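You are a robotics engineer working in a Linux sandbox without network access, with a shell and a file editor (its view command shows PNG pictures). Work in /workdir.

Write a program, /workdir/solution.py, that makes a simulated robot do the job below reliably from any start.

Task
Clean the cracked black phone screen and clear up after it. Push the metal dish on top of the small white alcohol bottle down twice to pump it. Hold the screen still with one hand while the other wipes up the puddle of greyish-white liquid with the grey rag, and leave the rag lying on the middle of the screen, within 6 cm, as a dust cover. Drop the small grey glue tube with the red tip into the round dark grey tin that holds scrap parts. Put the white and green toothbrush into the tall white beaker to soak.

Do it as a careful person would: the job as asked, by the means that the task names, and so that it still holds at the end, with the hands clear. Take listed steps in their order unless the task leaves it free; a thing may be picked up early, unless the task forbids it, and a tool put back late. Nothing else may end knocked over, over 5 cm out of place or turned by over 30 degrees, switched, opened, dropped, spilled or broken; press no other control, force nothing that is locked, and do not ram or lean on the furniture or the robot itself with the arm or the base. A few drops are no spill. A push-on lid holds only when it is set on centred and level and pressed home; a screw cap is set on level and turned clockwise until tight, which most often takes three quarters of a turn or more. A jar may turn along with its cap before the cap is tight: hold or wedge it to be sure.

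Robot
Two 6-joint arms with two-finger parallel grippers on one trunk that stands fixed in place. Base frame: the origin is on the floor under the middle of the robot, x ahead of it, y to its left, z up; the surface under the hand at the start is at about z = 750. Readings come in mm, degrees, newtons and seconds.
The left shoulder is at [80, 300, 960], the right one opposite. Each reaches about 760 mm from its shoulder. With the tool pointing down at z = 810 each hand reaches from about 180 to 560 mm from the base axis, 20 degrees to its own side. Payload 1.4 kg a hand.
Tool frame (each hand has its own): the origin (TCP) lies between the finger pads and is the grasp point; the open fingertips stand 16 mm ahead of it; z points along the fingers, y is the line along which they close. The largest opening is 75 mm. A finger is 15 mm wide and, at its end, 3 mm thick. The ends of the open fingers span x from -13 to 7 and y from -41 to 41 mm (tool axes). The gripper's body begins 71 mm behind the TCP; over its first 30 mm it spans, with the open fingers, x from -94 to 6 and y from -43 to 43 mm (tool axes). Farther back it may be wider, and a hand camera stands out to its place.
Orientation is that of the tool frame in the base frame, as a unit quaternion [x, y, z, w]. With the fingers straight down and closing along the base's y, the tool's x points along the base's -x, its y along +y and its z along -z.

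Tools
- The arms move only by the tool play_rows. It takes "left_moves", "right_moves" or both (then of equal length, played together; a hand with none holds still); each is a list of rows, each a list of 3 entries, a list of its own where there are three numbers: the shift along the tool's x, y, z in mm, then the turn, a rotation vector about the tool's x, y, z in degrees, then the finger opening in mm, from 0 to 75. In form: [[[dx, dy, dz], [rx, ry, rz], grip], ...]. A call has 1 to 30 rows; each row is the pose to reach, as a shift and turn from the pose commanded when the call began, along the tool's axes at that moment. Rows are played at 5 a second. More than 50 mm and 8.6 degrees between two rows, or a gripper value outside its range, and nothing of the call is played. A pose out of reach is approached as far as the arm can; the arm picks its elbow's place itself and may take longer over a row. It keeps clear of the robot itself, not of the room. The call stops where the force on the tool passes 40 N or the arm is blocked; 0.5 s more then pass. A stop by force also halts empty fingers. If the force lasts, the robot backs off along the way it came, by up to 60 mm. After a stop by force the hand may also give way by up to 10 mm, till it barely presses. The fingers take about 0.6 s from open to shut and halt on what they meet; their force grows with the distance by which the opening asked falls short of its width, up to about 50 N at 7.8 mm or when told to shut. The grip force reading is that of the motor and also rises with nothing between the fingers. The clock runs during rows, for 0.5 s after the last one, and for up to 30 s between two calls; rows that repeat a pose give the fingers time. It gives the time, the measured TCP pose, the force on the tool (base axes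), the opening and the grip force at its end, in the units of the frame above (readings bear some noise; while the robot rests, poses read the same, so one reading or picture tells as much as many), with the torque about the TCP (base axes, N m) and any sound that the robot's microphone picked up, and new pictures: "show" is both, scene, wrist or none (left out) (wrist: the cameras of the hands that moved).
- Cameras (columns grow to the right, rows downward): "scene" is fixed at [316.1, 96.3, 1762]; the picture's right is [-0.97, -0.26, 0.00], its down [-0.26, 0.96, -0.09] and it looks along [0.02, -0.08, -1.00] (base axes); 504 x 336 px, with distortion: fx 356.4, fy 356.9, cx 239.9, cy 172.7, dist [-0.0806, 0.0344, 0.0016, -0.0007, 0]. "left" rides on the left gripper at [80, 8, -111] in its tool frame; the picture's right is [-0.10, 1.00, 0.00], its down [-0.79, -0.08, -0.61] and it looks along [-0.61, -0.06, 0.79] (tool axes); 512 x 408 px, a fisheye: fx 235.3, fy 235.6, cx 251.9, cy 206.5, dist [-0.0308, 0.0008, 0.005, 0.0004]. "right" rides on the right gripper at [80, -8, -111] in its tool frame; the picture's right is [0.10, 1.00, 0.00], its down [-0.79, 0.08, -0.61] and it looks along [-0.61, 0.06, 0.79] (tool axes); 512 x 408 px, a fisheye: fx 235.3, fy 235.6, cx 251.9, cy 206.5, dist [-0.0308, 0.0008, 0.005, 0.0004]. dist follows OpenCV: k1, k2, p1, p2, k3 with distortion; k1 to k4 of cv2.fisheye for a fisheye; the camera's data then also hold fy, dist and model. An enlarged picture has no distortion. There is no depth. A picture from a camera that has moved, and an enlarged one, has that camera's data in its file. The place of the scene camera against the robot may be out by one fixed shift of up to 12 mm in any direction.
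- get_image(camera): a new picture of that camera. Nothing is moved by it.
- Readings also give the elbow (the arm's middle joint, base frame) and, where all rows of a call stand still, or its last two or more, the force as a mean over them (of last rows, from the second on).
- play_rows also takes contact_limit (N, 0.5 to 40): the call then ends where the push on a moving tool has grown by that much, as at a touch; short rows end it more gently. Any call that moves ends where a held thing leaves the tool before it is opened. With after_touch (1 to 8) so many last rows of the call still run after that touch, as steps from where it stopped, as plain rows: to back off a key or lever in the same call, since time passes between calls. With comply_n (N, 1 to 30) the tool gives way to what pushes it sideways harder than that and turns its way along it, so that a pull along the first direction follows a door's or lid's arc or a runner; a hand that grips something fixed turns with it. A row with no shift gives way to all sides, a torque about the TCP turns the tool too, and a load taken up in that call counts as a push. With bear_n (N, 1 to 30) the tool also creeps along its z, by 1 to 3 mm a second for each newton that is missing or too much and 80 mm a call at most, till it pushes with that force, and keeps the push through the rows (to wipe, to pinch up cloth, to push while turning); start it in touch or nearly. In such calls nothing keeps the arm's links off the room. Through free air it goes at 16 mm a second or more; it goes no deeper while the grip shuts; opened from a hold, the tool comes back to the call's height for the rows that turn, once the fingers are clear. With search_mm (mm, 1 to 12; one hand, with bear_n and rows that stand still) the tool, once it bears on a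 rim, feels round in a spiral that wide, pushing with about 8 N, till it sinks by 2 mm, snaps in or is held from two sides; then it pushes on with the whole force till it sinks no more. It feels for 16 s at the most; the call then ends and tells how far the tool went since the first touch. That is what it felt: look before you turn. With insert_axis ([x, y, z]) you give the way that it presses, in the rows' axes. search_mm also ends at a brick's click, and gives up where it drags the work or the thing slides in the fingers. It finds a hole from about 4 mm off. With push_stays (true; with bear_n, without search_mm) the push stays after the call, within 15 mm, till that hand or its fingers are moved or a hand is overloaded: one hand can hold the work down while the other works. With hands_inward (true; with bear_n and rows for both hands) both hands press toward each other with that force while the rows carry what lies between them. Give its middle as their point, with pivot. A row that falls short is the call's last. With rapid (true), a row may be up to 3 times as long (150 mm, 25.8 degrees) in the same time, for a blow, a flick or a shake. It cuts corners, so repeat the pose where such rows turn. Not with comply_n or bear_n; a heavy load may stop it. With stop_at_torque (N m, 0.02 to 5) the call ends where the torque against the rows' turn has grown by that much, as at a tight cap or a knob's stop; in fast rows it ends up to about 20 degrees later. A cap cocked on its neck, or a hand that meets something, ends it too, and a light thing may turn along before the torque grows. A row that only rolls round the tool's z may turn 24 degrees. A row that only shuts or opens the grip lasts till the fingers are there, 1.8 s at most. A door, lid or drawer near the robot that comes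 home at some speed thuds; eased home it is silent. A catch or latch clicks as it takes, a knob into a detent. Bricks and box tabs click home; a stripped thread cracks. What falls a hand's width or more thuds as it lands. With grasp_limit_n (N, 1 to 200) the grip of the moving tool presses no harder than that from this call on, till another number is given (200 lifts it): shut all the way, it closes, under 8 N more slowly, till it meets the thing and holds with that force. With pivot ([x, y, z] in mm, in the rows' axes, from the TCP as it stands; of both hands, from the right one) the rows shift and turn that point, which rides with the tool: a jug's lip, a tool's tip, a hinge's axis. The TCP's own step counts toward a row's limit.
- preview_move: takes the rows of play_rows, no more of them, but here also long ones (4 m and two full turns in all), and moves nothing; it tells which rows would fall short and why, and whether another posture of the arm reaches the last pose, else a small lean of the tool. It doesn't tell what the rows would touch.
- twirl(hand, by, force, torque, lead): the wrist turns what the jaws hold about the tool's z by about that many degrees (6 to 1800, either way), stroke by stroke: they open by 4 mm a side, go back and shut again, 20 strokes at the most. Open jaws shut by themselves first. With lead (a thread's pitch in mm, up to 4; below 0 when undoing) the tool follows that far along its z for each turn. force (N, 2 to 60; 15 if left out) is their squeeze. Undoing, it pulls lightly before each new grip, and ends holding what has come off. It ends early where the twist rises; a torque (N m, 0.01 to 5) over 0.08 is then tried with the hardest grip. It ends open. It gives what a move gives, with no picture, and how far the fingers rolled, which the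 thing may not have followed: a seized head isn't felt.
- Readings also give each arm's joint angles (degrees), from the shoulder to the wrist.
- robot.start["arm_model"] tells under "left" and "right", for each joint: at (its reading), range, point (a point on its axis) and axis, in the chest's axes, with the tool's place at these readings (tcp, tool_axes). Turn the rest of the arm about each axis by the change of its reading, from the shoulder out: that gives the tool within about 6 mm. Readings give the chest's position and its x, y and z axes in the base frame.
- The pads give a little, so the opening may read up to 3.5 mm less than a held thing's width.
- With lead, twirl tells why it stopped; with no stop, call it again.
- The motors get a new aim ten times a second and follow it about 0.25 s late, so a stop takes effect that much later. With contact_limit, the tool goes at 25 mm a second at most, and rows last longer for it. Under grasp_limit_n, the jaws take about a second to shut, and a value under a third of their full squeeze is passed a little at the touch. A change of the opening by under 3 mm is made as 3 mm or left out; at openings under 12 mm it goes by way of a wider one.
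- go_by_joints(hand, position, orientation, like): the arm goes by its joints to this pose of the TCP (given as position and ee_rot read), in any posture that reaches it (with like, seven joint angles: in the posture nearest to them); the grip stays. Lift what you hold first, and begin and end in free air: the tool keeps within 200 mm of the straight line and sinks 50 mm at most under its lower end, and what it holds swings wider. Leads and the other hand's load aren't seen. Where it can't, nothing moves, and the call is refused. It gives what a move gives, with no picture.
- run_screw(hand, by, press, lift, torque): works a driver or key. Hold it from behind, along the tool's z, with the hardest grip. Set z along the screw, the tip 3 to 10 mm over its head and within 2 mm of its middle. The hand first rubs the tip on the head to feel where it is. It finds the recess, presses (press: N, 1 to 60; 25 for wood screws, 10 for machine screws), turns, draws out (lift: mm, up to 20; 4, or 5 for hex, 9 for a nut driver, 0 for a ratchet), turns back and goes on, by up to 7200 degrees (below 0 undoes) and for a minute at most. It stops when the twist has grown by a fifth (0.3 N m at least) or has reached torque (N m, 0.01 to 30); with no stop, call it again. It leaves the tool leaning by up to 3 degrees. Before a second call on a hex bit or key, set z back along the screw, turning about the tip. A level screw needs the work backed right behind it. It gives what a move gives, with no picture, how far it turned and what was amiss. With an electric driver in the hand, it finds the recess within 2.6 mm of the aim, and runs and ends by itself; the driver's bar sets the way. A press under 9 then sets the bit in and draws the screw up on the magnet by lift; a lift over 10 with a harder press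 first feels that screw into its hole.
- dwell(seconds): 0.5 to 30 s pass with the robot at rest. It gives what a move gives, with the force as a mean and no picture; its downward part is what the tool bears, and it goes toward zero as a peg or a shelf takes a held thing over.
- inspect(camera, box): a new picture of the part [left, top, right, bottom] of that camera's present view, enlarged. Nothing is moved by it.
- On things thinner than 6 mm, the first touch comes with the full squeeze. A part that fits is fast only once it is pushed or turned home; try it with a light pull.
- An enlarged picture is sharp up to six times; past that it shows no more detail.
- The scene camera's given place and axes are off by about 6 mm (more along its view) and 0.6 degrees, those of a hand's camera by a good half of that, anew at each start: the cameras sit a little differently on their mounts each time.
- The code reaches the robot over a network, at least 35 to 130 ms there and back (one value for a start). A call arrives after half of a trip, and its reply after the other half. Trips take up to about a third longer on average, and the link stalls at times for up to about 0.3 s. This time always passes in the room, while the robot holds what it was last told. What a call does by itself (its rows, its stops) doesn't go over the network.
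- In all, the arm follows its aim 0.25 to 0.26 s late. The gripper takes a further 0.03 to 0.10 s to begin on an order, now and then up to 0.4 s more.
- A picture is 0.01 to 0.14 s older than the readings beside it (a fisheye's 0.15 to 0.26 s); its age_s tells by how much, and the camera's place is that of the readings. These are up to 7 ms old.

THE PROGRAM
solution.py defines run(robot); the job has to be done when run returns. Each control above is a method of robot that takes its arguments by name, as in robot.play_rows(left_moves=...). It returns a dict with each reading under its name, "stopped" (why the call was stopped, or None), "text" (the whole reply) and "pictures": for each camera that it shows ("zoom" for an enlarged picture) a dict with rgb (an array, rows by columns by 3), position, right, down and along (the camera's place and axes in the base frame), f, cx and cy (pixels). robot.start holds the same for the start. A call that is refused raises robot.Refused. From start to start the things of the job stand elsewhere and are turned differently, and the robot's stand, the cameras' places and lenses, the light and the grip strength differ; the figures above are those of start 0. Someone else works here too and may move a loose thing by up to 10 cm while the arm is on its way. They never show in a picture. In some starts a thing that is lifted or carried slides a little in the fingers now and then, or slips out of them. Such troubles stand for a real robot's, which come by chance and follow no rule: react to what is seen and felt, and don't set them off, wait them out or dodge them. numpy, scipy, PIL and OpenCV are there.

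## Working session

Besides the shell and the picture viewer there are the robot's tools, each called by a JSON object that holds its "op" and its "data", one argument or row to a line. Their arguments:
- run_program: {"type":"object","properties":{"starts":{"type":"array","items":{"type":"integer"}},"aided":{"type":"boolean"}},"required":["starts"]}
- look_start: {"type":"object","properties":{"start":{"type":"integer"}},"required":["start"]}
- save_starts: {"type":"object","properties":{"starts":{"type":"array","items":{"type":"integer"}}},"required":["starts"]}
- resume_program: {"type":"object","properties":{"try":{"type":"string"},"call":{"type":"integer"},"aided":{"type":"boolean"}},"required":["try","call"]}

Start 0 reads:
time_s: 0.0
left_position: [398.6, 297.6, 885.4]
left_ee_rot: [0.005, 1.0, -0.003, 0.003]
left_wrist_force: [-0.2, 0.1, -0.7]
left_torque: [0.05, 0.01, 0.01]
left_gripper_width: 75.1
left_gripper_force: 0.0
left_joint angles: [0.3, 26.6, 0.0, 93.2, 59.7, 89.6, -0.3]
left_elbow: [198.0, 299.2, 1195.9]
right_position: [398.1, -299.6, 884.3]
right_ee_rot: [-0.005, 1.0, -0.004, 0.002]
right_wrist_force: [-0.1, 0.7, -0.3]
right_torque: [0.01, 0.02, 0.02]
right_gripper_width: 75.1
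right_gripper_force: 0.2
right_joint angles: [0.3, 26.8, 0.0, 93.2, 59.7, 90.4, -0.3]
right_elbow: [199.0, -299.0, 1196.0]
chest position: [0.1, -0.2, 959.7]
chest axes: [[1.0, 0.0, 0.0], [0.0, 1.0, 0.0], [0.0, 0.0, 1.0]]
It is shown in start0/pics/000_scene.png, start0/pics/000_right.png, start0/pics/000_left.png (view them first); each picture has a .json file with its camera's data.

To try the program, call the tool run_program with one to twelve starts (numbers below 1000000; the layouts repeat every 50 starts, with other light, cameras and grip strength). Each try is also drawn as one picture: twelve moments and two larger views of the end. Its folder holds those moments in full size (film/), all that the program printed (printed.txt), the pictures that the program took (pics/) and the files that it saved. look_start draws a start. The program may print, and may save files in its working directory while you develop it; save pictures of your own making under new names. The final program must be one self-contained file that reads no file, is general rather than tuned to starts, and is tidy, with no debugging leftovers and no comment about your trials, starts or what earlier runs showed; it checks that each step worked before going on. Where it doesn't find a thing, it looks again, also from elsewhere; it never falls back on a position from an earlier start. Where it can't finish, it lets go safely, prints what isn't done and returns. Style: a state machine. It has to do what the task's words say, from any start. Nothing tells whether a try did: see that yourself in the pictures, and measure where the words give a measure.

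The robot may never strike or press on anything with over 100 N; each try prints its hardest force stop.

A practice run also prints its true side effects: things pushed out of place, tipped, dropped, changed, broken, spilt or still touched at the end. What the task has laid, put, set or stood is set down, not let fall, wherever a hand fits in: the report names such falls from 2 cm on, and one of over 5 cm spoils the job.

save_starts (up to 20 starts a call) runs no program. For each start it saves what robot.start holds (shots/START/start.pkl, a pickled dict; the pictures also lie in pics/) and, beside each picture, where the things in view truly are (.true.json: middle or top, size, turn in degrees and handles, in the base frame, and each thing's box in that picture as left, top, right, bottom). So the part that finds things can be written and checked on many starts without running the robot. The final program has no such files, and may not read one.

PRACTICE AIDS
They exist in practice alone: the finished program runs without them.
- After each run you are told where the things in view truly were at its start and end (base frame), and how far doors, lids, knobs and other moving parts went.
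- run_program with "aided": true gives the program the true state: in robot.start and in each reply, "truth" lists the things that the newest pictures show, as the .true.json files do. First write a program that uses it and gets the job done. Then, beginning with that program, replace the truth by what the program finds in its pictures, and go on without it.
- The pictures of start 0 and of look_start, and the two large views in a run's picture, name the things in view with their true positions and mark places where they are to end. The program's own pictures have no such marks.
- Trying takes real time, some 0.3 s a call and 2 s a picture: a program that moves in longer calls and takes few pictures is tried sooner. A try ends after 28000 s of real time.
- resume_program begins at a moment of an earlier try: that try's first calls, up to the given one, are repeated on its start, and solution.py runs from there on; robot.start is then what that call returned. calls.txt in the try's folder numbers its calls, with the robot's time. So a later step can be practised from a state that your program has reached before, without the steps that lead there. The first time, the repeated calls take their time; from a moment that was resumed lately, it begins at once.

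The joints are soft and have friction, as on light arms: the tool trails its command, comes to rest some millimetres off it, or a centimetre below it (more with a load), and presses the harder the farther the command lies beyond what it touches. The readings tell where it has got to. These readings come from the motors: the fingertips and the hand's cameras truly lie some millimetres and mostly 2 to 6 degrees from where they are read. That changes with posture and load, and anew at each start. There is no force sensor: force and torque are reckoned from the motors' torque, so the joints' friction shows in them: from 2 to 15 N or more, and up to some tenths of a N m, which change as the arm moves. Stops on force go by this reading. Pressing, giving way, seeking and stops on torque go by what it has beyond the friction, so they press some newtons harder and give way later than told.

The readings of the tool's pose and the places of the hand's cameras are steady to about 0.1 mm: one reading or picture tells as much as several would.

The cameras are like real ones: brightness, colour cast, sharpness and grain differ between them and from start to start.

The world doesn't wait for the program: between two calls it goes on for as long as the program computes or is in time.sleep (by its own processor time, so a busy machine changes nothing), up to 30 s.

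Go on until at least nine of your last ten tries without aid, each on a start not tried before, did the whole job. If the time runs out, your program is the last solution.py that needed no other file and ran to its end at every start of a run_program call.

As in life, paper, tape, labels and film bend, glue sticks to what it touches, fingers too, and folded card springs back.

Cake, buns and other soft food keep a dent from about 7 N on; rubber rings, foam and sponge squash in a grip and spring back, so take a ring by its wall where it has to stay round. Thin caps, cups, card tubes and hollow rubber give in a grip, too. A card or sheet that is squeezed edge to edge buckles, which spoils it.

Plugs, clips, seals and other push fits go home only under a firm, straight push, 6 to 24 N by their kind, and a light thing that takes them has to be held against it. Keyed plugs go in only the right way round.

```bash
cd /workdir; ls -laR . | head -50; cat start0/pics/*.json; nproc; free -g; python3 -c "import numpy, scipy, cv2, PIL, sys; print(sys.version, numpy.__version__, scipy.__version__, cv2.__version__, PIL.__version__)"; pip list 2>/dev/null
```

```text
.:
total 16
drwxr-xr-x  4 agent agent 4096 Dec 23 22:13 .
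drwxr-xr-x 22 root  root  4096 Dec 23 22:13 ..
drwxr-xr-x  2 agent agent 4096 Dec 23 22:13 pics
drwxr-xr-x  3 agent agent 4096 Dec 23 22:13 start0

./pics:
total 8
drwxr-xr-x 2 agent agent 4096 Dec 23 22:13 .
drwxr-xr-x 4 agent agent 4096 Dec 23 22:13 ..

./start0:
total 12
drwxr-xr-x 3 agent agent 4096 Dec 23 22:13 .
drwxr-xr-x 4 agent agent 4096 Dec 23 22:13 ..
drwxr-xr-x 2 agent agent 4096 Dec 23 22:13 pics

./start0/pics:
total 880
drwxr-xr-x 2 agent agent   4096 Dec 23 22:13 .
drwxr-xr-x 3 agent agent   4096 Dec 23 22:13 ..
-rw-r--r-- 1 agent agent    270 Jan  1  1970 000_left.json
-rw-r--r-- 1 agent agent 338034 Jan  1  1970 000_left.png
-rw-r--r-- 1 agent agent    270 Jan  1  1970 000_right.json
-rw-r--r-- 1 agent agent 280923 Jan  1  1970 000_right.png
-rw-r--r-- 1 agent agent    270 Jan  1  1970 000_scene.json
-rw-r--r-- 1 agent agent 255355 Jan  1  1970 000_scene.png
{"position": [317.6, 307.6, 995.1], "right": [0.1083, 0.9941, -0.0058], "down": [0.7819, -0.0816, 0.6181], "along": [0.614, -0.0714, -0.786], "f": 235.3, "cx": 251.9, "cy": 206.5, "fy": 235.6, "dist": [-0.0308, 0.0008, 0.005, 0.0004], "model": "fisheye", "age_s": 0.205}{"position": [317.3, -309.0, 994.7], "right": [-0.1075, 0.9942, -0.0075], "down": [0.7846, 0.0895, 0.6136], "along": [0.6107, 0.06, -0.7896], "f": 235.3, "cx": 251.9, "cy": 206.5, "fy": 235.6, "dist": [-0.0308, 0.0008, 0.005, 0.0004], "model": "fisheye", "age_s": 0.245}{"position": [316.1, 96.3, 1762.0], "right": [-0.9654, -0.261, 0.0], "down": [-0.26, 0.9618, -0.086], "along": [0.0224, -0.083, -0.9963], "f": 356.4, "cx": 239.9, "cy": 172.7, "fy": 356.9, "dist": [-0.0806, 0.0344, 0.0016, -0.0007, 0], "model": "radial", "age_s": 0.104}2
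               total        used        free      shared  buff/cache   available
Mem:               3           0           3           0           0           3
Swap:              0           0           0
3.13.15 (main, Aug  5 2026, 12:25:43) [GCC 15.3.0] 2.3.5 1.16.1 4.12.0 12.3.0
```

View /workdir/start0/pics/000_scene.png

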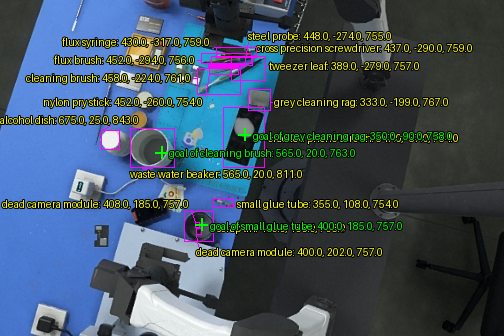

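View /workdir/start0/pics/000_left.png

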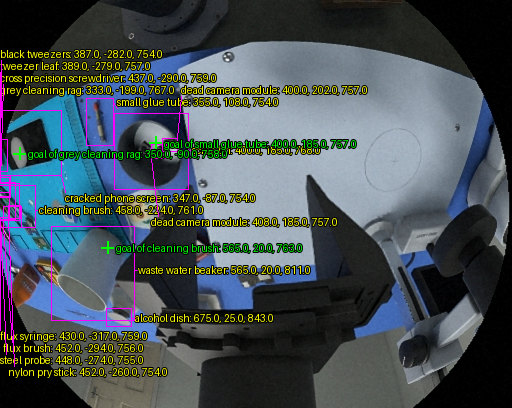

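View /workdir/start0/pics/000_right.png

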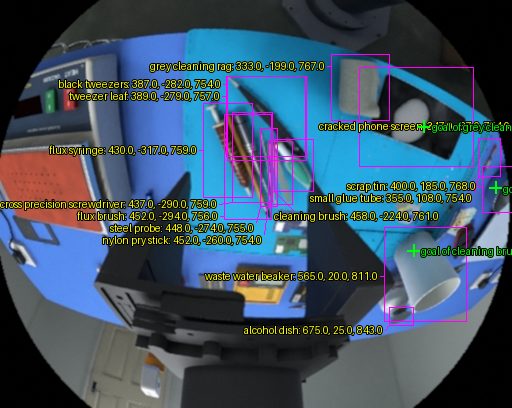

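{"op": "save_starts", "data": {
  "starts": [0,1,2,3,4,5,6,7,8,9,10,11,12,13,14,15,16,17,18,19]
}}

```text
shots/0: start.pkl, pics/000_scene.true.json, pics/000_right.true.json, pics/000_left.true.json
shots/1: start.pkl, pics/000_scene.true.json, pics/000_right.true.json, pics/000_left.true.json
shots/2: start.pkl, pics/000_scene.true.json, pics/000_right.true.json, pics/000_left.true.json
shots/3: start.pkl, pics/000_scene.true.json, pics/000_right.true.json, pics/000_left.true.json
shots/4: start.pkl, pics/000_scene.true.json, pics/000_right.true.json, pics/000_left.true.json
shots/5: start.pkl, pics/000_scene.true.json, pics/000_right.true.json, pics/000_left.true.json
shots/6: start.pkl, pics/000_scene.true.json, pics/000_right.true.json, pics/000_left.true.json
shots/7: start.pkl, pics/000_scene.true.json, pics/000_right.true.json, pics/000_left.true.json
shots/8: start.pkl, pics/000_scene.true.json, pics/000_right.true.json, pics/000_left.true.json
shots/9: start.pkl, pics/000_scene.true.json, pics/000_right.true.json, pics/000_left.true.json
shots/10: start.pkl, pics/000_scene.true.json, pics/000_right.true.json, pics/000_left.true.json
shots/11: start.pkl, pics/000_scene.true.json, pics/000_right.true.json, pics/000_left.true.json
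shots/12: start.pkl, pics/000_scene.true.json, pics/000_right.true.json, pics/000_left.true.json
shots/13: start.pkl, pics/000_scene.true.json, pics/000_right.true.json, pics/000_left.true.json
shots/14: start.pkl, pics/000_scene.true.json, pics/000_right.true.json, pics/000_left.true.json
shots/15: start.pkl, pics/000_scene.true.json, pics/000_right.true.json, pics/000_left.true.json
shots/16: start.pkl, pics/000_scene.true.json, pics/000_right.true.json, pics/000_left.true.json
shots/17: start.pkl, pics/000_scene.true.json, pics/000_right.true.json, pics/000_left.true.json
shots/18: start.pkl, pics/000_scene.true.json, pics/000_right.true.json, pics/000_left.true.json
shots/19: start.pkl, pics/000_scene.true.json, pics/000_right.true.json, pics/000_left.true.json
```

{"op": "look_start", "data": {
  "start": 1
}}

```text
time_s: 0.0
left_position: [398.2, 299.6, 885.9]
left_ee_rot: [0.004, 1.0, 0.005, 0.003]
left_wrist_force: [0.0, -0.6, -0.6]
left_torque: [0.03, -0.02, 0.05]
left_gripper_width: 75.0
left_gripper_force: 0.1
left_joint angles: [0.4, 26.6, 0.0, 93.1, 59.9, 90.5, -0.2]
left_elbow: [198.0, 298.9, 1195.9]
right_position: [397.7, -302.5, 884.4]
right_ee_rot: [-0.001, 1.0, -0.002, 0.002]
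right_wrist_force: [1.1, -0.1, -0.3]
right_torque: [0.0, 0.02, -0.02]
right_gripper_width: 75.0
right_gripper_force: 0.0
right_joint angles: [-0.3, 26.8, 0.0, 93.2, 59.8, 90.2, -0.3]
right_elbow: [199.1, -300.9, 1195.8]
chest position: [0.1, 0.0, 960.1]
chest axes: [[1.0, 0.0, 0.0], [0.0, 1.0, 0.0], [0.0, 0.0, 1.0]]
pictures: runs/002_start1/pics/000_scene.png, runs/002_start1/pics/000_right.png, runs/002_start1/pics/000_left.png
```

```bash
cd /workdir; ls -R shots/0 runs | head -50; cat shots/0/pics/000_scene.true.json; echo; python3 -c "
import pickle
s=pickle.load(open('shots/0/start.pkl','rb'))
for k,v in s.items():
    if k=='pictures':
        for c,p in v.items(): print(c,{a:(b if a!='rgb' else b.shape) for a,b in p.items()})
    else: print(k,repr(v))
"
```

```text
runs:
002_start1

runs/002_start1:
pics

runs/002_start1/pics:
000_left.json
000_left.png
000_right.json
000_right.png
000_scene.json
000_scene.png

shots/0:
pics
start.pkl

shots/0/pics:
000_left.json
000_left.png
000_left.true.json
000_right.json
000_right.png
000_right.true.json
000_scene.json
000_scene.png
000_scene.true.json
{"time_s": 0.0, "things": [{"name": "alcohol dish", "centre": [675.0, 25.0, 843.0], "moves": "slides", "axis": [0.0, 0.0, -1.0], "now": -0.0, "shut_open": [0.0, 7.0], "box": [101, 130, 119, 149]}, {"name": "grey cleaning rag", "centre": [333.0, -199.0, 767.0], "corners": [[360.0, -212.0, 774.0], [356.0, -174.0, 775.0], [302.0, -185.0, 762.0], [310.0, -222.0, 768.0]], "top_z": 782.0, "own_corners": [[302.0, -185.0, 762.0], [317.0, -173.0, 756.0], [308.0, -184.0, 756.0], [310.0, -199.0, 755.0]], "lies_open": 0.3, "box": [248, 89, 270, 110]}, {"name": "cracked phone screen", "centre": [347.0, -87.0, 754.0], "size": [160.0, 74.0, 2.0], "yaw": -93.0, "tilt": 0, "foot_top_z": [753.0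, 755.0], "box": [223, 107, 264, 167]}, {"name": "small glue tube", "centre": [355.0, 108.0, 754.0], "size": [56.0, 8.0, 7.0], "yaw": -4.0, "tilt": 0, "foot_top_z": [750.0, 757.0], "box": [213, 198, 233, 207]}, {"name": "scrap tin", "centre": [400.0, 185.0, 768.0], "size": [80.0, 78.0, 35.0], "yaw": -90.0, "tilt": 0, "foot_top_z": [750.0, 785.0], "box": [184, 211, 213, 241]}, {"name": "cleaning brush", "centre": [458.0, -224.0, 761.0], "size": [135.0, 20.0, 18.0], "yaw": 45.0, "tilt": 3, "foot_top_z": [748.0, 773.0], "box": [197, 68, 240, 94]}, {"name": "waste water beaker", "centre": [565.0, 20.0, 811.0], "size": [96.0, 94.0, 110.0], "yaw": -90.0, "tilt": 0, "foot_top_z": [756.0, 866.0], "box": [130, 128, 174, 167]}, {"name": "cross precision screwdriver", "centre": [437.0, -290.0, 759.0], "size": [118.0, 13.0, 12.0], "yaw": 26.0, "tilt": 0, "foot_top_z": [753.0, 765.0], "box": [211, 56, 252, 65]}, {"name": "tweezer leaf", "centre": [389.0, -279.0, 757.0], "moves": "turns", "axis": [0.74, -0.67, 0.0], "pivot": [420.0, -246.0, 755.0], "now": -0.0, "shut_open": [0.0, 3.0], "box": [231, 56, 265, 80]}, {"name": "flux syringe", "centre": [430.0, -317.0, 759.0], "size": [117.0, 13.0, 13.0], "yaw": 26.0, "tilt": 0, "foot_top_z": [753.0, 766.0], "box": [216, 47, 256, 57]}, {"name": "black tweezers", "centre": [387.0, -282.0, 754.0], "size": [122.0, 11.0, 2.0], "yaw": -132.0, "tilt": 0, "foot_top_z": [753.0, 755.0]}, {"name": "flux brush", "centre": [452.0, -294.0, 756.0], "size": [146.0, 8.0, 7.0], "yaw": 26.0, "tilt": 0, "foot_top_z": [753.0, 760.0], "box": [201, 53, 251, 63]}, {"name": "steel probe", "centre": [448.0, -274.0, 755.0], "size": [105.0, 4.0, 4.0], "yaw": 18.0, "tilt": 0, "foot_top_z": [752.0, 757.0], "box": [208, 64, 244, 67]}, {"name": "nylon pry stick", "centre":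 [452.0, -260.0, 754.0], "size": [85.0, 9.0, 3.0], "yaw": 26.0, "tilt": 0, "foot_top_z": [753.0, 756.0], "box": [209, 66, 238, 74]}, {"name": "dead camera module", "centre": [400.0, 202.0, 757.0], "size": [14.0, 12.0, 7.0], "yaw": -90.0, "tilt": 0, "foot_top_z": [754.0, 761.0], "box": [196, 228, 201, 234]}, {"name": "dead camera module", "centre": [408.0, 185.0, 757.0], "size": [14.0, 12.0, 7.0], "yaw": -70.0, "tilt": 0, "foot_top_z": [754.0, 761.0], "box": [195, 222, 199, 227]}]}
stopped None
text 'time_s: 0.0\nleft_position: [398.6, 297.6, 885.4]\nleft_ee_rot: [0.005, 1.0, -0.003, 0.003]\nleft_wrist_force: [-0.2, 0.1, -0.7]\nleft_torque: [0.05, 0.01, 0.01]\nleft_gripper_width: 75.1\nleft_gripper_force: 0.0\nleft_joint angles: [0.3, 26.6, 0.0, 93.2, 59.7, 89.6, -0.3]\nleft_elbow: [198.0, 299.2, 1195.9]\nright_position: [398.1, -299.6, 884.3]\nright_ee_rot: [-0.005, 1.0, -0.004, 0.002]\nright_wrist_force: [-0.1, 0.7, -0.3]\nright_torque: [0.01, 0.02, 0.02]\nright_gripper_width: 75.1\nright_gripper_force: 0.2\nright_joint angles: [0.3, 26.8, 0.0, 93.2, 59.7, 90.4, -0.3]\nright_elbow: [199.0, -299.0, 1196.0]\nchest position: [0.1, -0.2, 959.7]\nchest axes: [[1.0, 0.0, 0.0], [0.0, 1.0, 0.0], [0.0, 0.0, 1.0]]'
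time_s 0.0
left_position [398.6, 297.6, 885.4]
left_ee_rot [0.005, 1.0, -0.003, 0.003]
left_wrist_force [-0.2, 0.1, -0.7]
left_torque [0.05, 0.01, 0.01]
left_gripper_width 75.1
left_gripper_force 0.0
left_joint angles [0.3, 26.6, 0.0, 93.2, 59.7, 89.6, -0.3]
left_elbow [198.0, 299.2, 1195.9]
right_position [398.1, -299.6, 884.3]
right_ee_rot [-0.005, 1.0, -0.004, 0.002]
right_wrist_force [-0.1, 0.7, -0.3]
right_torque [0.01, 0.02, 0.02]
right_gripper_width 75.1
right_gripper_force 0.2
right_joint angles [0.3, 26.8, 0.0, 93.2, 59.7, 90.4, -0.3]
right_elbow [199.0, -299.0, 1196.0]
chest position [0.1, -0.2, 959.7]
chest axes [[1.0, 0.0, 0.0], [0.0, 1.0, 0.0], [0.0, 0.0, 1.0]]
scene {'position': array([ 316.1,   96.3, 1762. ]), 'right': array([-0.9654, -0.261 ,  0.    ]), 'down': array([-0.26  ,  0.9618, -0.086 ]), 'along': array([ 0.0224, -0.083 , -0.9963]), 'f': 356.4, 'cx': 239.9, 'cy': 172.7, 'fy': 356.9, 'dist': array([-0.0806,  0.0344,  0.0016, -0.0007,  0.    ]), 'model': 'radial', 'age_s': 0.104, 'rgb': (336, 504, 3)}
right {'position': array([ 317.3, -309. ,  994.7]), 'right': array([-0.1075,  0.9942, -0.0075]), 'down': array([0.7846, 0.0895, 0.6136]), 'along': array([ 0.6107,  0.06  , -0.7896]), 'f': 235.3, 'cx': 251.9, 'cy': 206.5, 'fy': 235.6, 'dist': array([-0.0308,  0.0008,  0.005 ,  0.0004]), 'model': 'fisheye', 'age_s': 0.245, 'rgb': (408, 512, 3)}
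left {'position': array([317.6, 307.6, 995.1]), 'right': array([ 0.1083,  0.9941, -0.0058]), 'down': array([ 0.7819, -0.0816,  0.6181]), 'along': array([ 0.614 , -0.0714, -0.786 ]), 'f': 235.3, 'cx': 251.9, 'cy': 206.5, 'fy': 235.6, 'dist': array([-0.0308,  0.0008,  0.005 ,  0.0004]), 'model': 'fisheye', 'age_s': 0.205, 'rgb': (408, 512, 3)}
arm_model {'left': {'at': [0.27, 26.64, 0.0, 93.22, 59.72, 89.61, -0.31], 'range': [[-148.0, 173.0], [-88.0, 118.0], [0.0, 0.0], [2.0, 175.0], [-88.0, 88.0], [2.0, 178.0], [-118.0, 118.0]], 'point': [[60.0, 300.0, -40.9], [80.0, 299.9, 0.0], [80.0, 299.9, 0.0], [198.4, 299.3, 236.0], [440.7, 298.2, 166.1], [480.8, 298.0, 92.4], [441.5, 297.9, 56.8]], 'axis': [[0.0, 0.0, -1.0], [0.0048, 1.0, 0.0], [0.0, 0.0, 0.0], [0.0048, 1.0, 0.0], [0.0048, 1.0, 0.0], [1.0, -0.0048, 0.0075], [-0.0075, 0.0069, 0.9999]], 'slides': [False, False, False, False, False, False, False], 'tcp': [398.5, 297.5, -74.6], 'tool_axes': [[-0.9999, 0.0101, -0.0075], [0.0102, 0.9999, -0.0068], [0.0075, -0.0069, -0.9999]]}, 'right': {'at': [0.32, 26.84, 0.0, 93.25, 59.74, 90.44, -0.3], 'range': [[-148.0, 173.0], [-88.0, 118.0], [0.0, 0.0], [2.0, 175.0], [-88.0, 88.0], [2.0, 178.0], [-118.0, 118.0]], 'point': [[60.0, -300.0, -40.9], [80.0, -299.9, 0.0], [80.0, -299.9, 0.0], [199.2, -299.2, 235.6], [441.3, -297.9, 164.6], [481.0, -297.7, 90.8], [441.6, -298.2, 55.3]], 'axis': [[0.0, 0.0, 1.0], [-0.0055, 1.0, 0.0], [0.0, 0.0, 0.0], [-0.0055, 1.0, 0.0], [-0.0055, 1.0, 0.0], [-1.0, -0.0055, -0.0029], [0.003, -0.0077, -1.0]], 'slides': [False, False, False, False, False, False, False], 'tcp': [398.0, -299.6, -75.8], 'tool_axes': [[-0.9999, -0.0107, -0.0029], [-0.0107, 0.9999, -0.0077], [0.003, -0.0077, -1.0]]}}
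```

{"op": "save_starts", "data": {
  "starts": [20,21,22,23,24,25,26,27,28,29]
}}

```text
shots/20: start.pkl, pics/000_scene.true.json, pics/000_right.true.json, pics/000_left.true.json
shots/21: start.pkl, pics/000_scene.true.json, pics/000_right.true.json, pics/000_left.true.json
shots/22: start.pkl, pics/000_scene.true.json, pics/000_right.true.json, pics/000_left.true.json
shots/23: start.pkl, pics/000_scene.true.json, pics/000_right.true.json, pics/000_left.true.json
shots/24: start.pkl, pics/000_scene.true.json, pics/000_right.true.json, pics/000_left.true.json
shots/25: start.pkl, pics/000_scene.true.json, pics/000_right.true.json, pics/000_left.true.json
shots/26: start.pkl, pics/000_scene.true.json, pics/000_right.true.json, pics/000_left.true.json
shots/27: start.pkl, pics/000_scene.true.json, pics/000_right.true.json, pics/000_left.true.json
shots/28: start.pkl, pics/000_scene.true.json, pics/000_right.true.json, pics/000_left.true.json
shots/29: start.pkl, pics/000_scene.true.json, pics/000_right.true.json, pics/000_left.true.json
```

```bash
cd /workdir; mkdir -p dev view; cat > dev/common.py <<'E'
import pickle, json, numpy as np, cv2, glob, os
from PIL import Image
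def load(s): return pickle.load(open(f'/workdir/shots/{s}/start.pkl','rb'))
def truth(s):
    out={}
    for c in ['scene','left','right']:
        for t in json.load(open(f'/workdir/shots/{s}/pics/000_{c}.true.json'))['things']:
            out.setdefault(t['name'],t)
    return out
def save(name,rgb): Image.fromarray(np.ascontiguousarray(rgb)).save(f'/workdir/view/{name}.png')
def grid(ims,cols):
    h=max(i.shape[0] for i in ims); w=max(i.shape[1] for i in ims)
    rows=(len(ims)+cols-1)//cols
    o=np.zeros((rows*h,cols*w,3),np.uint8)
    for k,i in enumerate(ims):
        o[k//cols*h:k//cols*h+i.shape[0],k%cols*w:k%cols*w+i.shape[1]]=i
    return o
E
cat > dev/a1.py <<'E'
from common import *
for s in range(30):
    t=truth(s); st=load(s)
    def f(n): 
        if n not in t: return 'none'
        x=t[n]; return '%4d %4d %3d y%4s'%(*x['centre'],int(x['yaw']) if 'yaw' in x else '')
    print(s,'| dish',f('alcohol dish')[:13],'| rag',f('grey cleaning rag')[:13],'| scr',f('cracked phone screen'),'| tube',f('small glue tube'),'| tin',f('scrap tin')[:13],'| br',f('cleaning brush'),'| bk',f('waste water beaker')[:13], '| cam',st['pictures']['scene']['position'].round(),st['pictures']['scene']['f'])
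save('g1',grid([load(s)['pictures']['scene']['rgb'] for s in range(9)],3))
E
cd dev; python3 a1.py
```

```text
0 | dish  675   25 843 | rag  333 -199 767 | scr  347  -87 754 y -93 | tube  355  108 754 y  -4 | tin  400  185 768 | br  458 -224 761 y  45 | bk  565   20 811 | cam [ 316.   96. 1762.] 356.4
1 | dish  675  125 843 | rag  333  -99 767 | scr  347   13 754 y -93 | tube  413  218 754 y -18 | tin  400  285 768 | br  458 -124 761 y  45 | bk  565  120 811 | cam [ 238.  112. 1753.] 284.8
2 | dish  675  125 843 | rag  333  -99 767 | scr  347   13 754 y -93 | tube  321  260 754 y  87 | tin  400  285 768 | br  458 -124 761 y  45 | bk  565  120 811 | cam [ 227. -119. 2104.] 426.6
3 | dish  675  125 843 | rag  333  -99 767 | scr  347   13 754 y -93 | tube  358  199 754 y-143 | tin  400  285 768 | br  458 -124 761 y  45 | bk  565  120 811 | cam [ 174.   22. 1744.] 331.9
4 | dish  675   75 843 | rag  333 -149 767 | scr  347  -37 754 y -93 | tube  339  144 754 y 158 | tin  400  235 768 | br  458 -174 761 y  45 | bk  565   70 811 | cam [ 144.   94. 1702.] 324.1
5 | dish  625  125 843 | rag  283  -99 767 | scr  297   13 754 y -93 | tube  275  238 754 y -64 | tin  350  285 768 | br  408 -124 761 y  45 | bk  515  120 811 | cam [ 330. -304. 1705.] 380.8
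6 | dish  625   25 843 | rag  283 -199 767 | scr  297  -87 754 y -93 | tube  312  118 754 y  -1 | tin  350  185 768 | br  408 -224 761 y  45 | bk  515   20 811 | cam [ 331.   84. 1765.] 341.0
7 | dish  675   75 843 | rag  333 -149 767 | scr  347  -37 754 y -93 | tube  322  229 754 y-131 | tin  400  235 768 | br  458 -174 761 y  45 | bk  565   70 811 | cam [ 172.  133. 1708.] 327.7
8 | dish  625   75 843 | rag  283 -149 767 | scr  297  -37 754 y -93 | tube  346  158 754 y -49 | tin  350  235 768 | br  408 -174 761 y  45 | bk  515   70 811 | cam [ 244.  196. 1714.] 350.7
9 | dish  725   25 843 | rag  383 -199 767 | scr  397  -87 754 y -93 | tube  404  112 754 y  -3 | tin  450  185 768 | br  508 -224 761 y  45 | bk  615   20 811 | cam [ 576.   91. 1757.] 331.6
10 | dish  675   25 843 | rag  333 -199 767 | scr  347  -87 754 y -93 | tube  316  116 754 y -82 | tin  402  166 768 | br  458 -224 761 y  45 | bk  565   20 811 | cam [ 284.  178. 1743.] 399.8
11 | dish  675   25 843 | rag  333 -199 767 | scr  347  -87 754 y -93 | tube  389  111 754 y  21 | tin  400  185 768 | br  458 -224 761 y  45 | bk  565   20 811 | cam [ 235.  153. 1741.] 357.6
12 | dish  725   75 843 | rag  383 -149 767 | scr  397  -37 754 y -93 | tube  370  247 754 y-152 | tin  450  235 768 | br  508 -174 761 y  45 | bk  615   70 811 | cam [ 337. -176. 1733.] 420.0
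13 | dish  725   75 843 | rag  383 -149 767 | scr  397  -37 754 y -93 | tube  381  225 754 y-114 | tin  450  235 768 | br  508 -174 761 y  45 | bk  615   70 811 | cam [ 292.   67. 1729.] 317.1
14 | dish  675  125 843 | rag  333  -99 767 | scr  347   13 754 y -93 | tube  391  202 754 y  15 | tin  400  285 768 | br  458 -124 761 y  45 | bk  565  120 811 | cam [ 308.   74. 1765.] 257.9
15 | dish  725   25 843 | rag  383 -199 767 | scr  397  -87 754 y -93 | tube  384  118 754 y  11 | tin  450  185 768 | br  508 -224 761 y  45 | bk  615   20 811 | cam [ 208.  -34. 1735.] 316.5
16 | dish  625  125 843 | rag  283  -99 767 | scr  297   13 754 y -93 | tube  330  216 754 y-164 | tin  350  285 768 | br  408 -124 761 y  45 | bk  515  120 811 | cam [ 222. -153. 1744.] 323.6
17 | dish  625   25 843 | rag  283 -199 767 | scr  297  -87 754 y -93 | tube  309  103 754 y 124 | tin  350  185 768 | br  408 -224 761 y  45 | bk  515   20 811 | cam [ 252.   30. 1766.] 318.1
18 | dish  625   25 843 | rag  283 -199 767 | scr  297  -87 754 y -93 | tube  275  138 754 y -55 | tin  350  185 768 | br  408 -224 761 y  45 | bk  515   20 811 | cam [  70. -147. 2080.] 426.6
19 | dish  675   25 843 | rag  333 -199 767 | scr  347  -87 754 y -93 | tube  322  162 754 y-145 | tin  400  185 768 | br  458 -224 761 y  45 | bk  565   20 811 | cam [ 260.  134. 1747.] 361.6
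20 | dish  675   75 843 | rag  333 -149 767 | scr  347  -37 754 y -93 | tube  324  152 754 y-139 | tin  400  235 768 | br  458 -174 761 y  45 | bk  565   70 811 | cam [ 451.   62. 1741.] 301.5
21 | dish  675   75 843 | rag  333 -149 767 | scr  347  -37 754 y -93 | tube  331  234 754 y 100 | tin  400  235 768 | br  458 -174 761 y  45 | bk  565   70 811 | cam [ 604. -210. 1692.] 332.8
22 | dish  625   75 843 | rag  283 -149 767 | scr  297  -37 754 y -93 | tube  383  154 754 y 116 | tin  292  212 768 | br  408 -174 761 y  45 | bk  515   70 811 | cam [  65.   81. 1723.] 309.4
23 | dish  675   25 843 | rag  333 -199 767 | scr  347  -87 754 y -93 | tube  342  101 754 y  17 | tin  400  185 768 | br  458 -224 761 y  45 | bk  565   20 811 | cam [ 233.  -23. 1756.] 317.0
24 | dish  675   25 843 | rag  333 -199 767 | scr  347  -87 754 y -93 | tube  353  125 754 y 178 | tin  400  185 768 | br  458 -224 761 y  45 | bk  565   20 811 | cam [ 438.   68. 1767.] 333.1
25 | dish  675   75 843 | rag  333 -149 767 | scr  347  -37 754 y -93 | tube  372  147 754 y  28 | tin  334  219 768 | br  458 -174 761 y  45 | bk  565   70 811 | cam [ 137. -211. 1714.] 417.1
26 | dish  675   75 843 | rag  333 -149 767 | scr  347  -37 754 y -93 | tube  380  168 754 y 176 | tin  400  235 768 | br  458 -174 761 y  45 | bk  565   70 811 | cam [ 217.  -89. 1720.] 376.7
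27 | dish  625  125 843 | rag  283  -99 767 | scr  297   13 754 y -93 | tube  280  249 754 y -90 | tin  350  285 768 | br  408 -124 761 y  45 | bk  515  120 811 | cam [ 379.   90. 1769.] 340.1
28 | dish  625   75 843 | rag  283 -149 767 | scr  297  -37 754 y -93 | tube  290  184 754 y  94 | tin  350  235 768 | br  408 -174 761 y  45 | bk  515   70 811 | cam [ 265.   39. 1739.] 310.7
29 | dish  625   25 843 | rag  283 -199 767 | scr  297  -87 754 y -93 | tube  259  172 754 y -79 | tin  350  185 768 | br  408 -224 761 y  45 | bk  515   20 811 | cam [ 148.    5. 1748.] 323.8
```

View /workdir/view/g1.png

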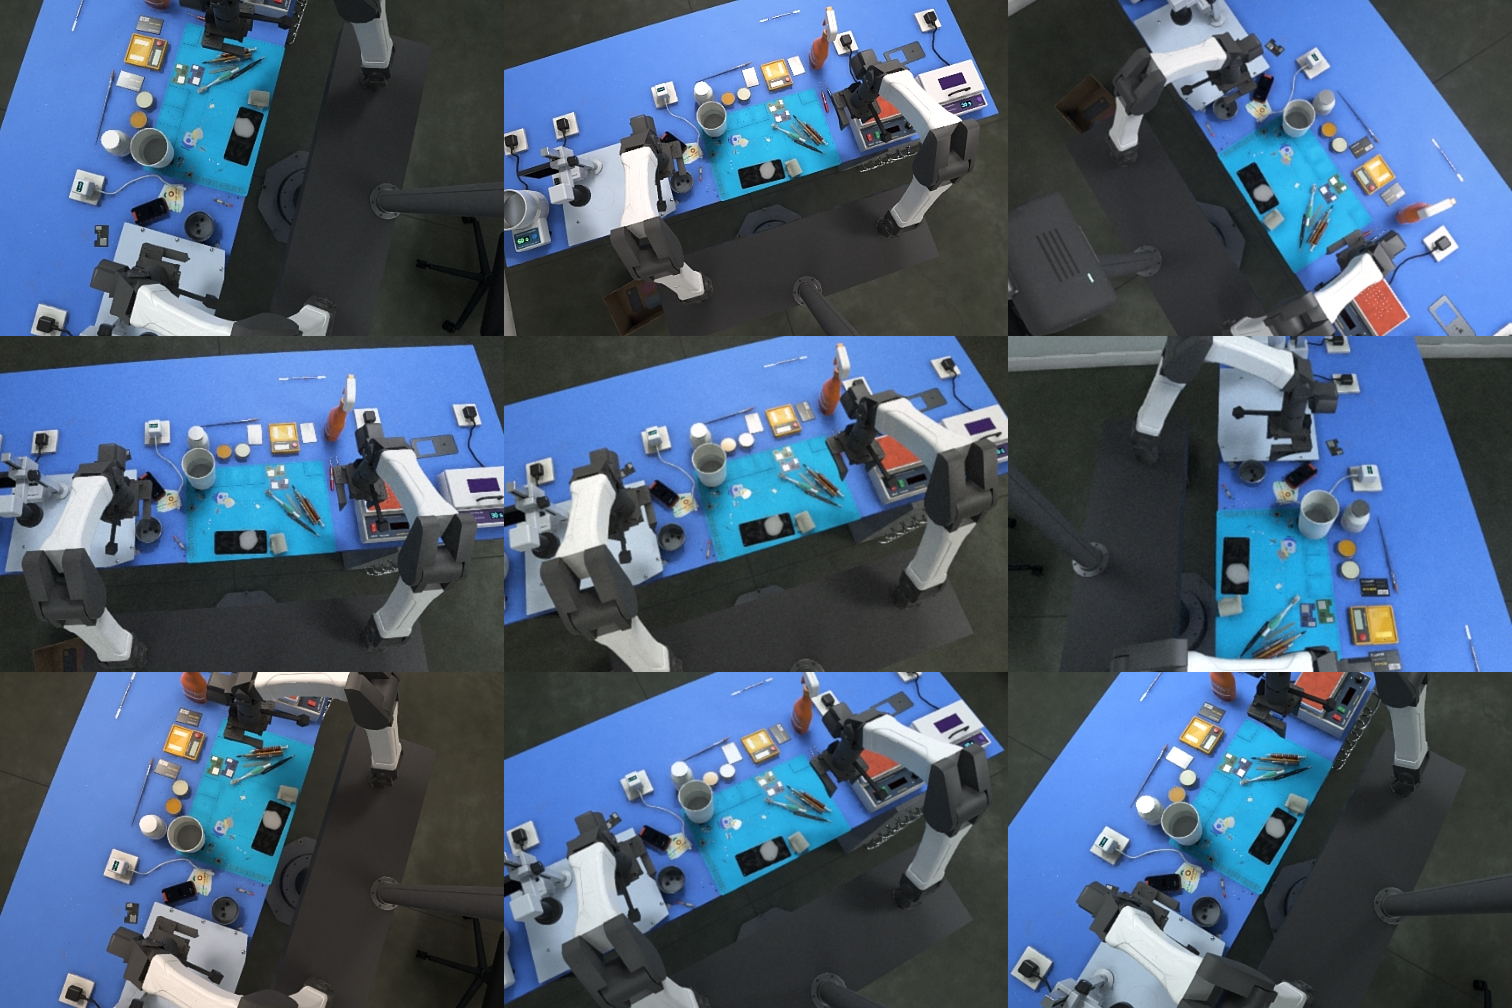

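```bash
cd /workdir/dev; cat >> common.py <<'E'
def project(cam,P):
    P=np.asarray(P,float); d=P-np.asarray(cam['position'],float)
    x=d@np.asarray(cam['right']); y=d@np.asarray(cam['down']); z=d@np.asarray(cam['along'])
    m=cam.get('model'); k=cam.get('dist')
    if m=='fisheye':
        r=np.hypot(x,y)+1e-9; th=np.arctan2(r,z); t2=th*th
        td=th*(1+t2*(k[0]+t2*(k[1]+t2*(k[2]+t2*k[3]))))
        u=x/r*td; v=y/r*td
    else:
        u=x/z; v=y/z
        if m=='radial':
            r2=u*u+v*v; g=1+r2*(k[0]+r2*(k[1]+r2*k[4]))
            u,v=u*g+2*k[2]*u*v+k[3]*(r2+2*u*u), v*g+k[2]*(r2+2*v*v)+2*k[3]*u*v
    return np.stack([cam['cx']+cam['f']*u,cam['cy']+cam.get('fy',cam['f'])*v],-1)
def ortho(cam,x0,x1,y0,y1,z,res):
    xs=np.arange(x1,x0,-res); ys=np.arange(y1,y0,-res)
    X,Y=np.meshgrid(xs,ys,indexing='ij')
    uv=project(cam,np.stack([X,Y,np.full_like(X,z)],-1)).astype(np.float32)
    return cv2.remap(cam['rgb'],uv[...,0],uv[...,1],cv2.INTER_CUBIC)
E
cat > a2.py <<'E'
from common import *
ims=[]
for s in [0,1,5,9,10,22]:
    ims.append(ortho(load(s)['pictures']['scene'],200,800,-450,450,753,1.2))
save('g1',grid(ims,2))
ims=[]
for s in [0,22]:
    for c in ['left','right']:
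        ims.append(cv2.resize(load(s)['pictures'][c]['rgb'],None,fx=1.5,fy=1.5,interpolation=cv2.INTER_CUBIC))
save('g2',grid(ims,2))
E
python3 a2.py; cat ../shots/0/pics/000_left.true.json | python3 -c "
import json,sys
for t in json.load(sys.stdin)['things']: print(t)" | cut -c1-200
```

```text
{'name': 'alcohol dish', 'centre': [675.0, 25.0, 843.0], 'moves': 'slides', 'axis': [0.0, 0.0, -1.0], 'now': -0.0, 'shut_open': [0.0, 7.0], 'box': [106, 308, 131, 326]}
{'name': 'grey cleaning rag', 'centre': [333.0, -199.0, 767.0], 'corners': [[360.0, -212.0, 774.0], [356.0, -174.0, 775.0], [302.0, -185.0, 762.0], [310.0, -222.0, 768.0]], 'top_z': 782.0, 'own_corner
{'name': 'cracked phone screen', 'centre': [347.0, -87.0, 754.0], 'size': [160.0, 74.0, 2.0], 'yaw': -93.0, 'tilt': 0, 'foot_top_z': [753.0, 755.0], 'box': [-6, 110, 61, 175]}
{'name': 'small glue tube', 'centre': [355.0, 108.0, 754.0], 'size': [56.0, 8.0, 7.0], 'yaw': -4.0, 'tilt': 0, 'foot_top_z': [750.0, 757.0], 'box': [86, 98, 113, 145]}
{'name': 'scrap tin', 'centre': [400.0, 185.0, 768.0], 'size': [80.0, 78.0, 35.0], 'yaw': -90.0, 'tilt': 0, 'foot_top_z': [750.0, 785.0], 'box': [114, 113, 188, 189]}
{'name': 'cleaning brush', 'centre': [458.0, -224.0, 761.0], 'size': [135.0, 20.0, 18.0], 'yaw': 45.0, 'tilt': 3, 'foot_top_z': [748.0, 773.0], 'box': [-4, 185, 35, 227]}
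{'name': 'waste water beaker', 'centre': [565.0, 20.0, 811.0], 'size': [96.0, 94.0, 110.0], 'yaw': -90.0, 'tilt': 0, 'foot_top_z': [756.0, 866.0], 'box': [51, 226, 134, 320]}
{'name': 'cross precision screwdriver', 'centre': [437.0, -290.0, 759.0], 'size': [118.0, 13.0, 12.0], 'yaw': 26.0, 'tilt': 0, 'foot_top_z': [753.0, 765.0], 'box': [-8, 182, 15, 219]}
{'name': 'tweezer leaf', 'centre': [389.0, -279.0, 757.0], 'moves': 'turns', 'axis': [0.74, -0.67, 0.0], 'pivot': [420.0, -246.0, 755.0], 'now': -0.0, 'shut_open': [0.0, 3.0], 'box': [-8, 177, 9, 196]
{'name': 'flux syringe', 'centre': [430.0, -317.0, 759.0], 'size': [117.0, 13.0, 13.0], 'yaw': 26.0, 'tilt': 0, 'foot_top_z': [753.0, 766.0], 'box': [-8, 192, 9, 217]}
{'name': 'black tweezers', 'centre': [387.0, -282.0, 754.0], 'size': [122.0, 11.0, 2.0], 'yaw': -132.0, 'tilt': 0, 'foot_top_z': [753.0, 755.0], 'box': [-8, 175, 10, 197]}
{'name': 'flux brush', 'centre': [452.0, -294.0, 756.0], 'size': [146.0, 8.0, 7.0], 'yaw': 26.0, 'tilt': 0, 'foot_top_z': [753.0, 760.0], 'box': [3, 206, 21, 227]}
{'name': 'steel probe', 'centre': [448.0, -274.0, 755.0], 'size': [105.0, 4.0, 4.0], 'yaw': 18.0, 'tilt': 0, 'foot_top_z': [752.0, 757.0], 'box': [-6, 183, 19, 220]}
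{'name': 'nylon pry stick', 'centre': [452.0, -260.0, 754.0], 'size': [85.0, 9.0, 3.0], 'yaw': 26.0, 'tilt': 0, 'foot_top_z': [753.0, 756.0], 'box': [8, 205, 20, 218]}
{'name': 'dead camera module', 'centre': [400.0, 202.0, 757.0], 'size': [14.0, 12.0, 7.0], 'yaw': -90.0, 'tilt': 0, 'foot_top_z': [754.0, 761.0], 'box': [162, 138, 177, 151]}
{'name': 'dead camera module', 'centre': [408.0, 185.0, 757.0], 'size': [14.0, 12.0, 7.0], 'yaw': -70.0, 'tilt': 0, 'foot_top_z': [754.0, 761.0], 'box': [151, 144, 166, 158]}
```

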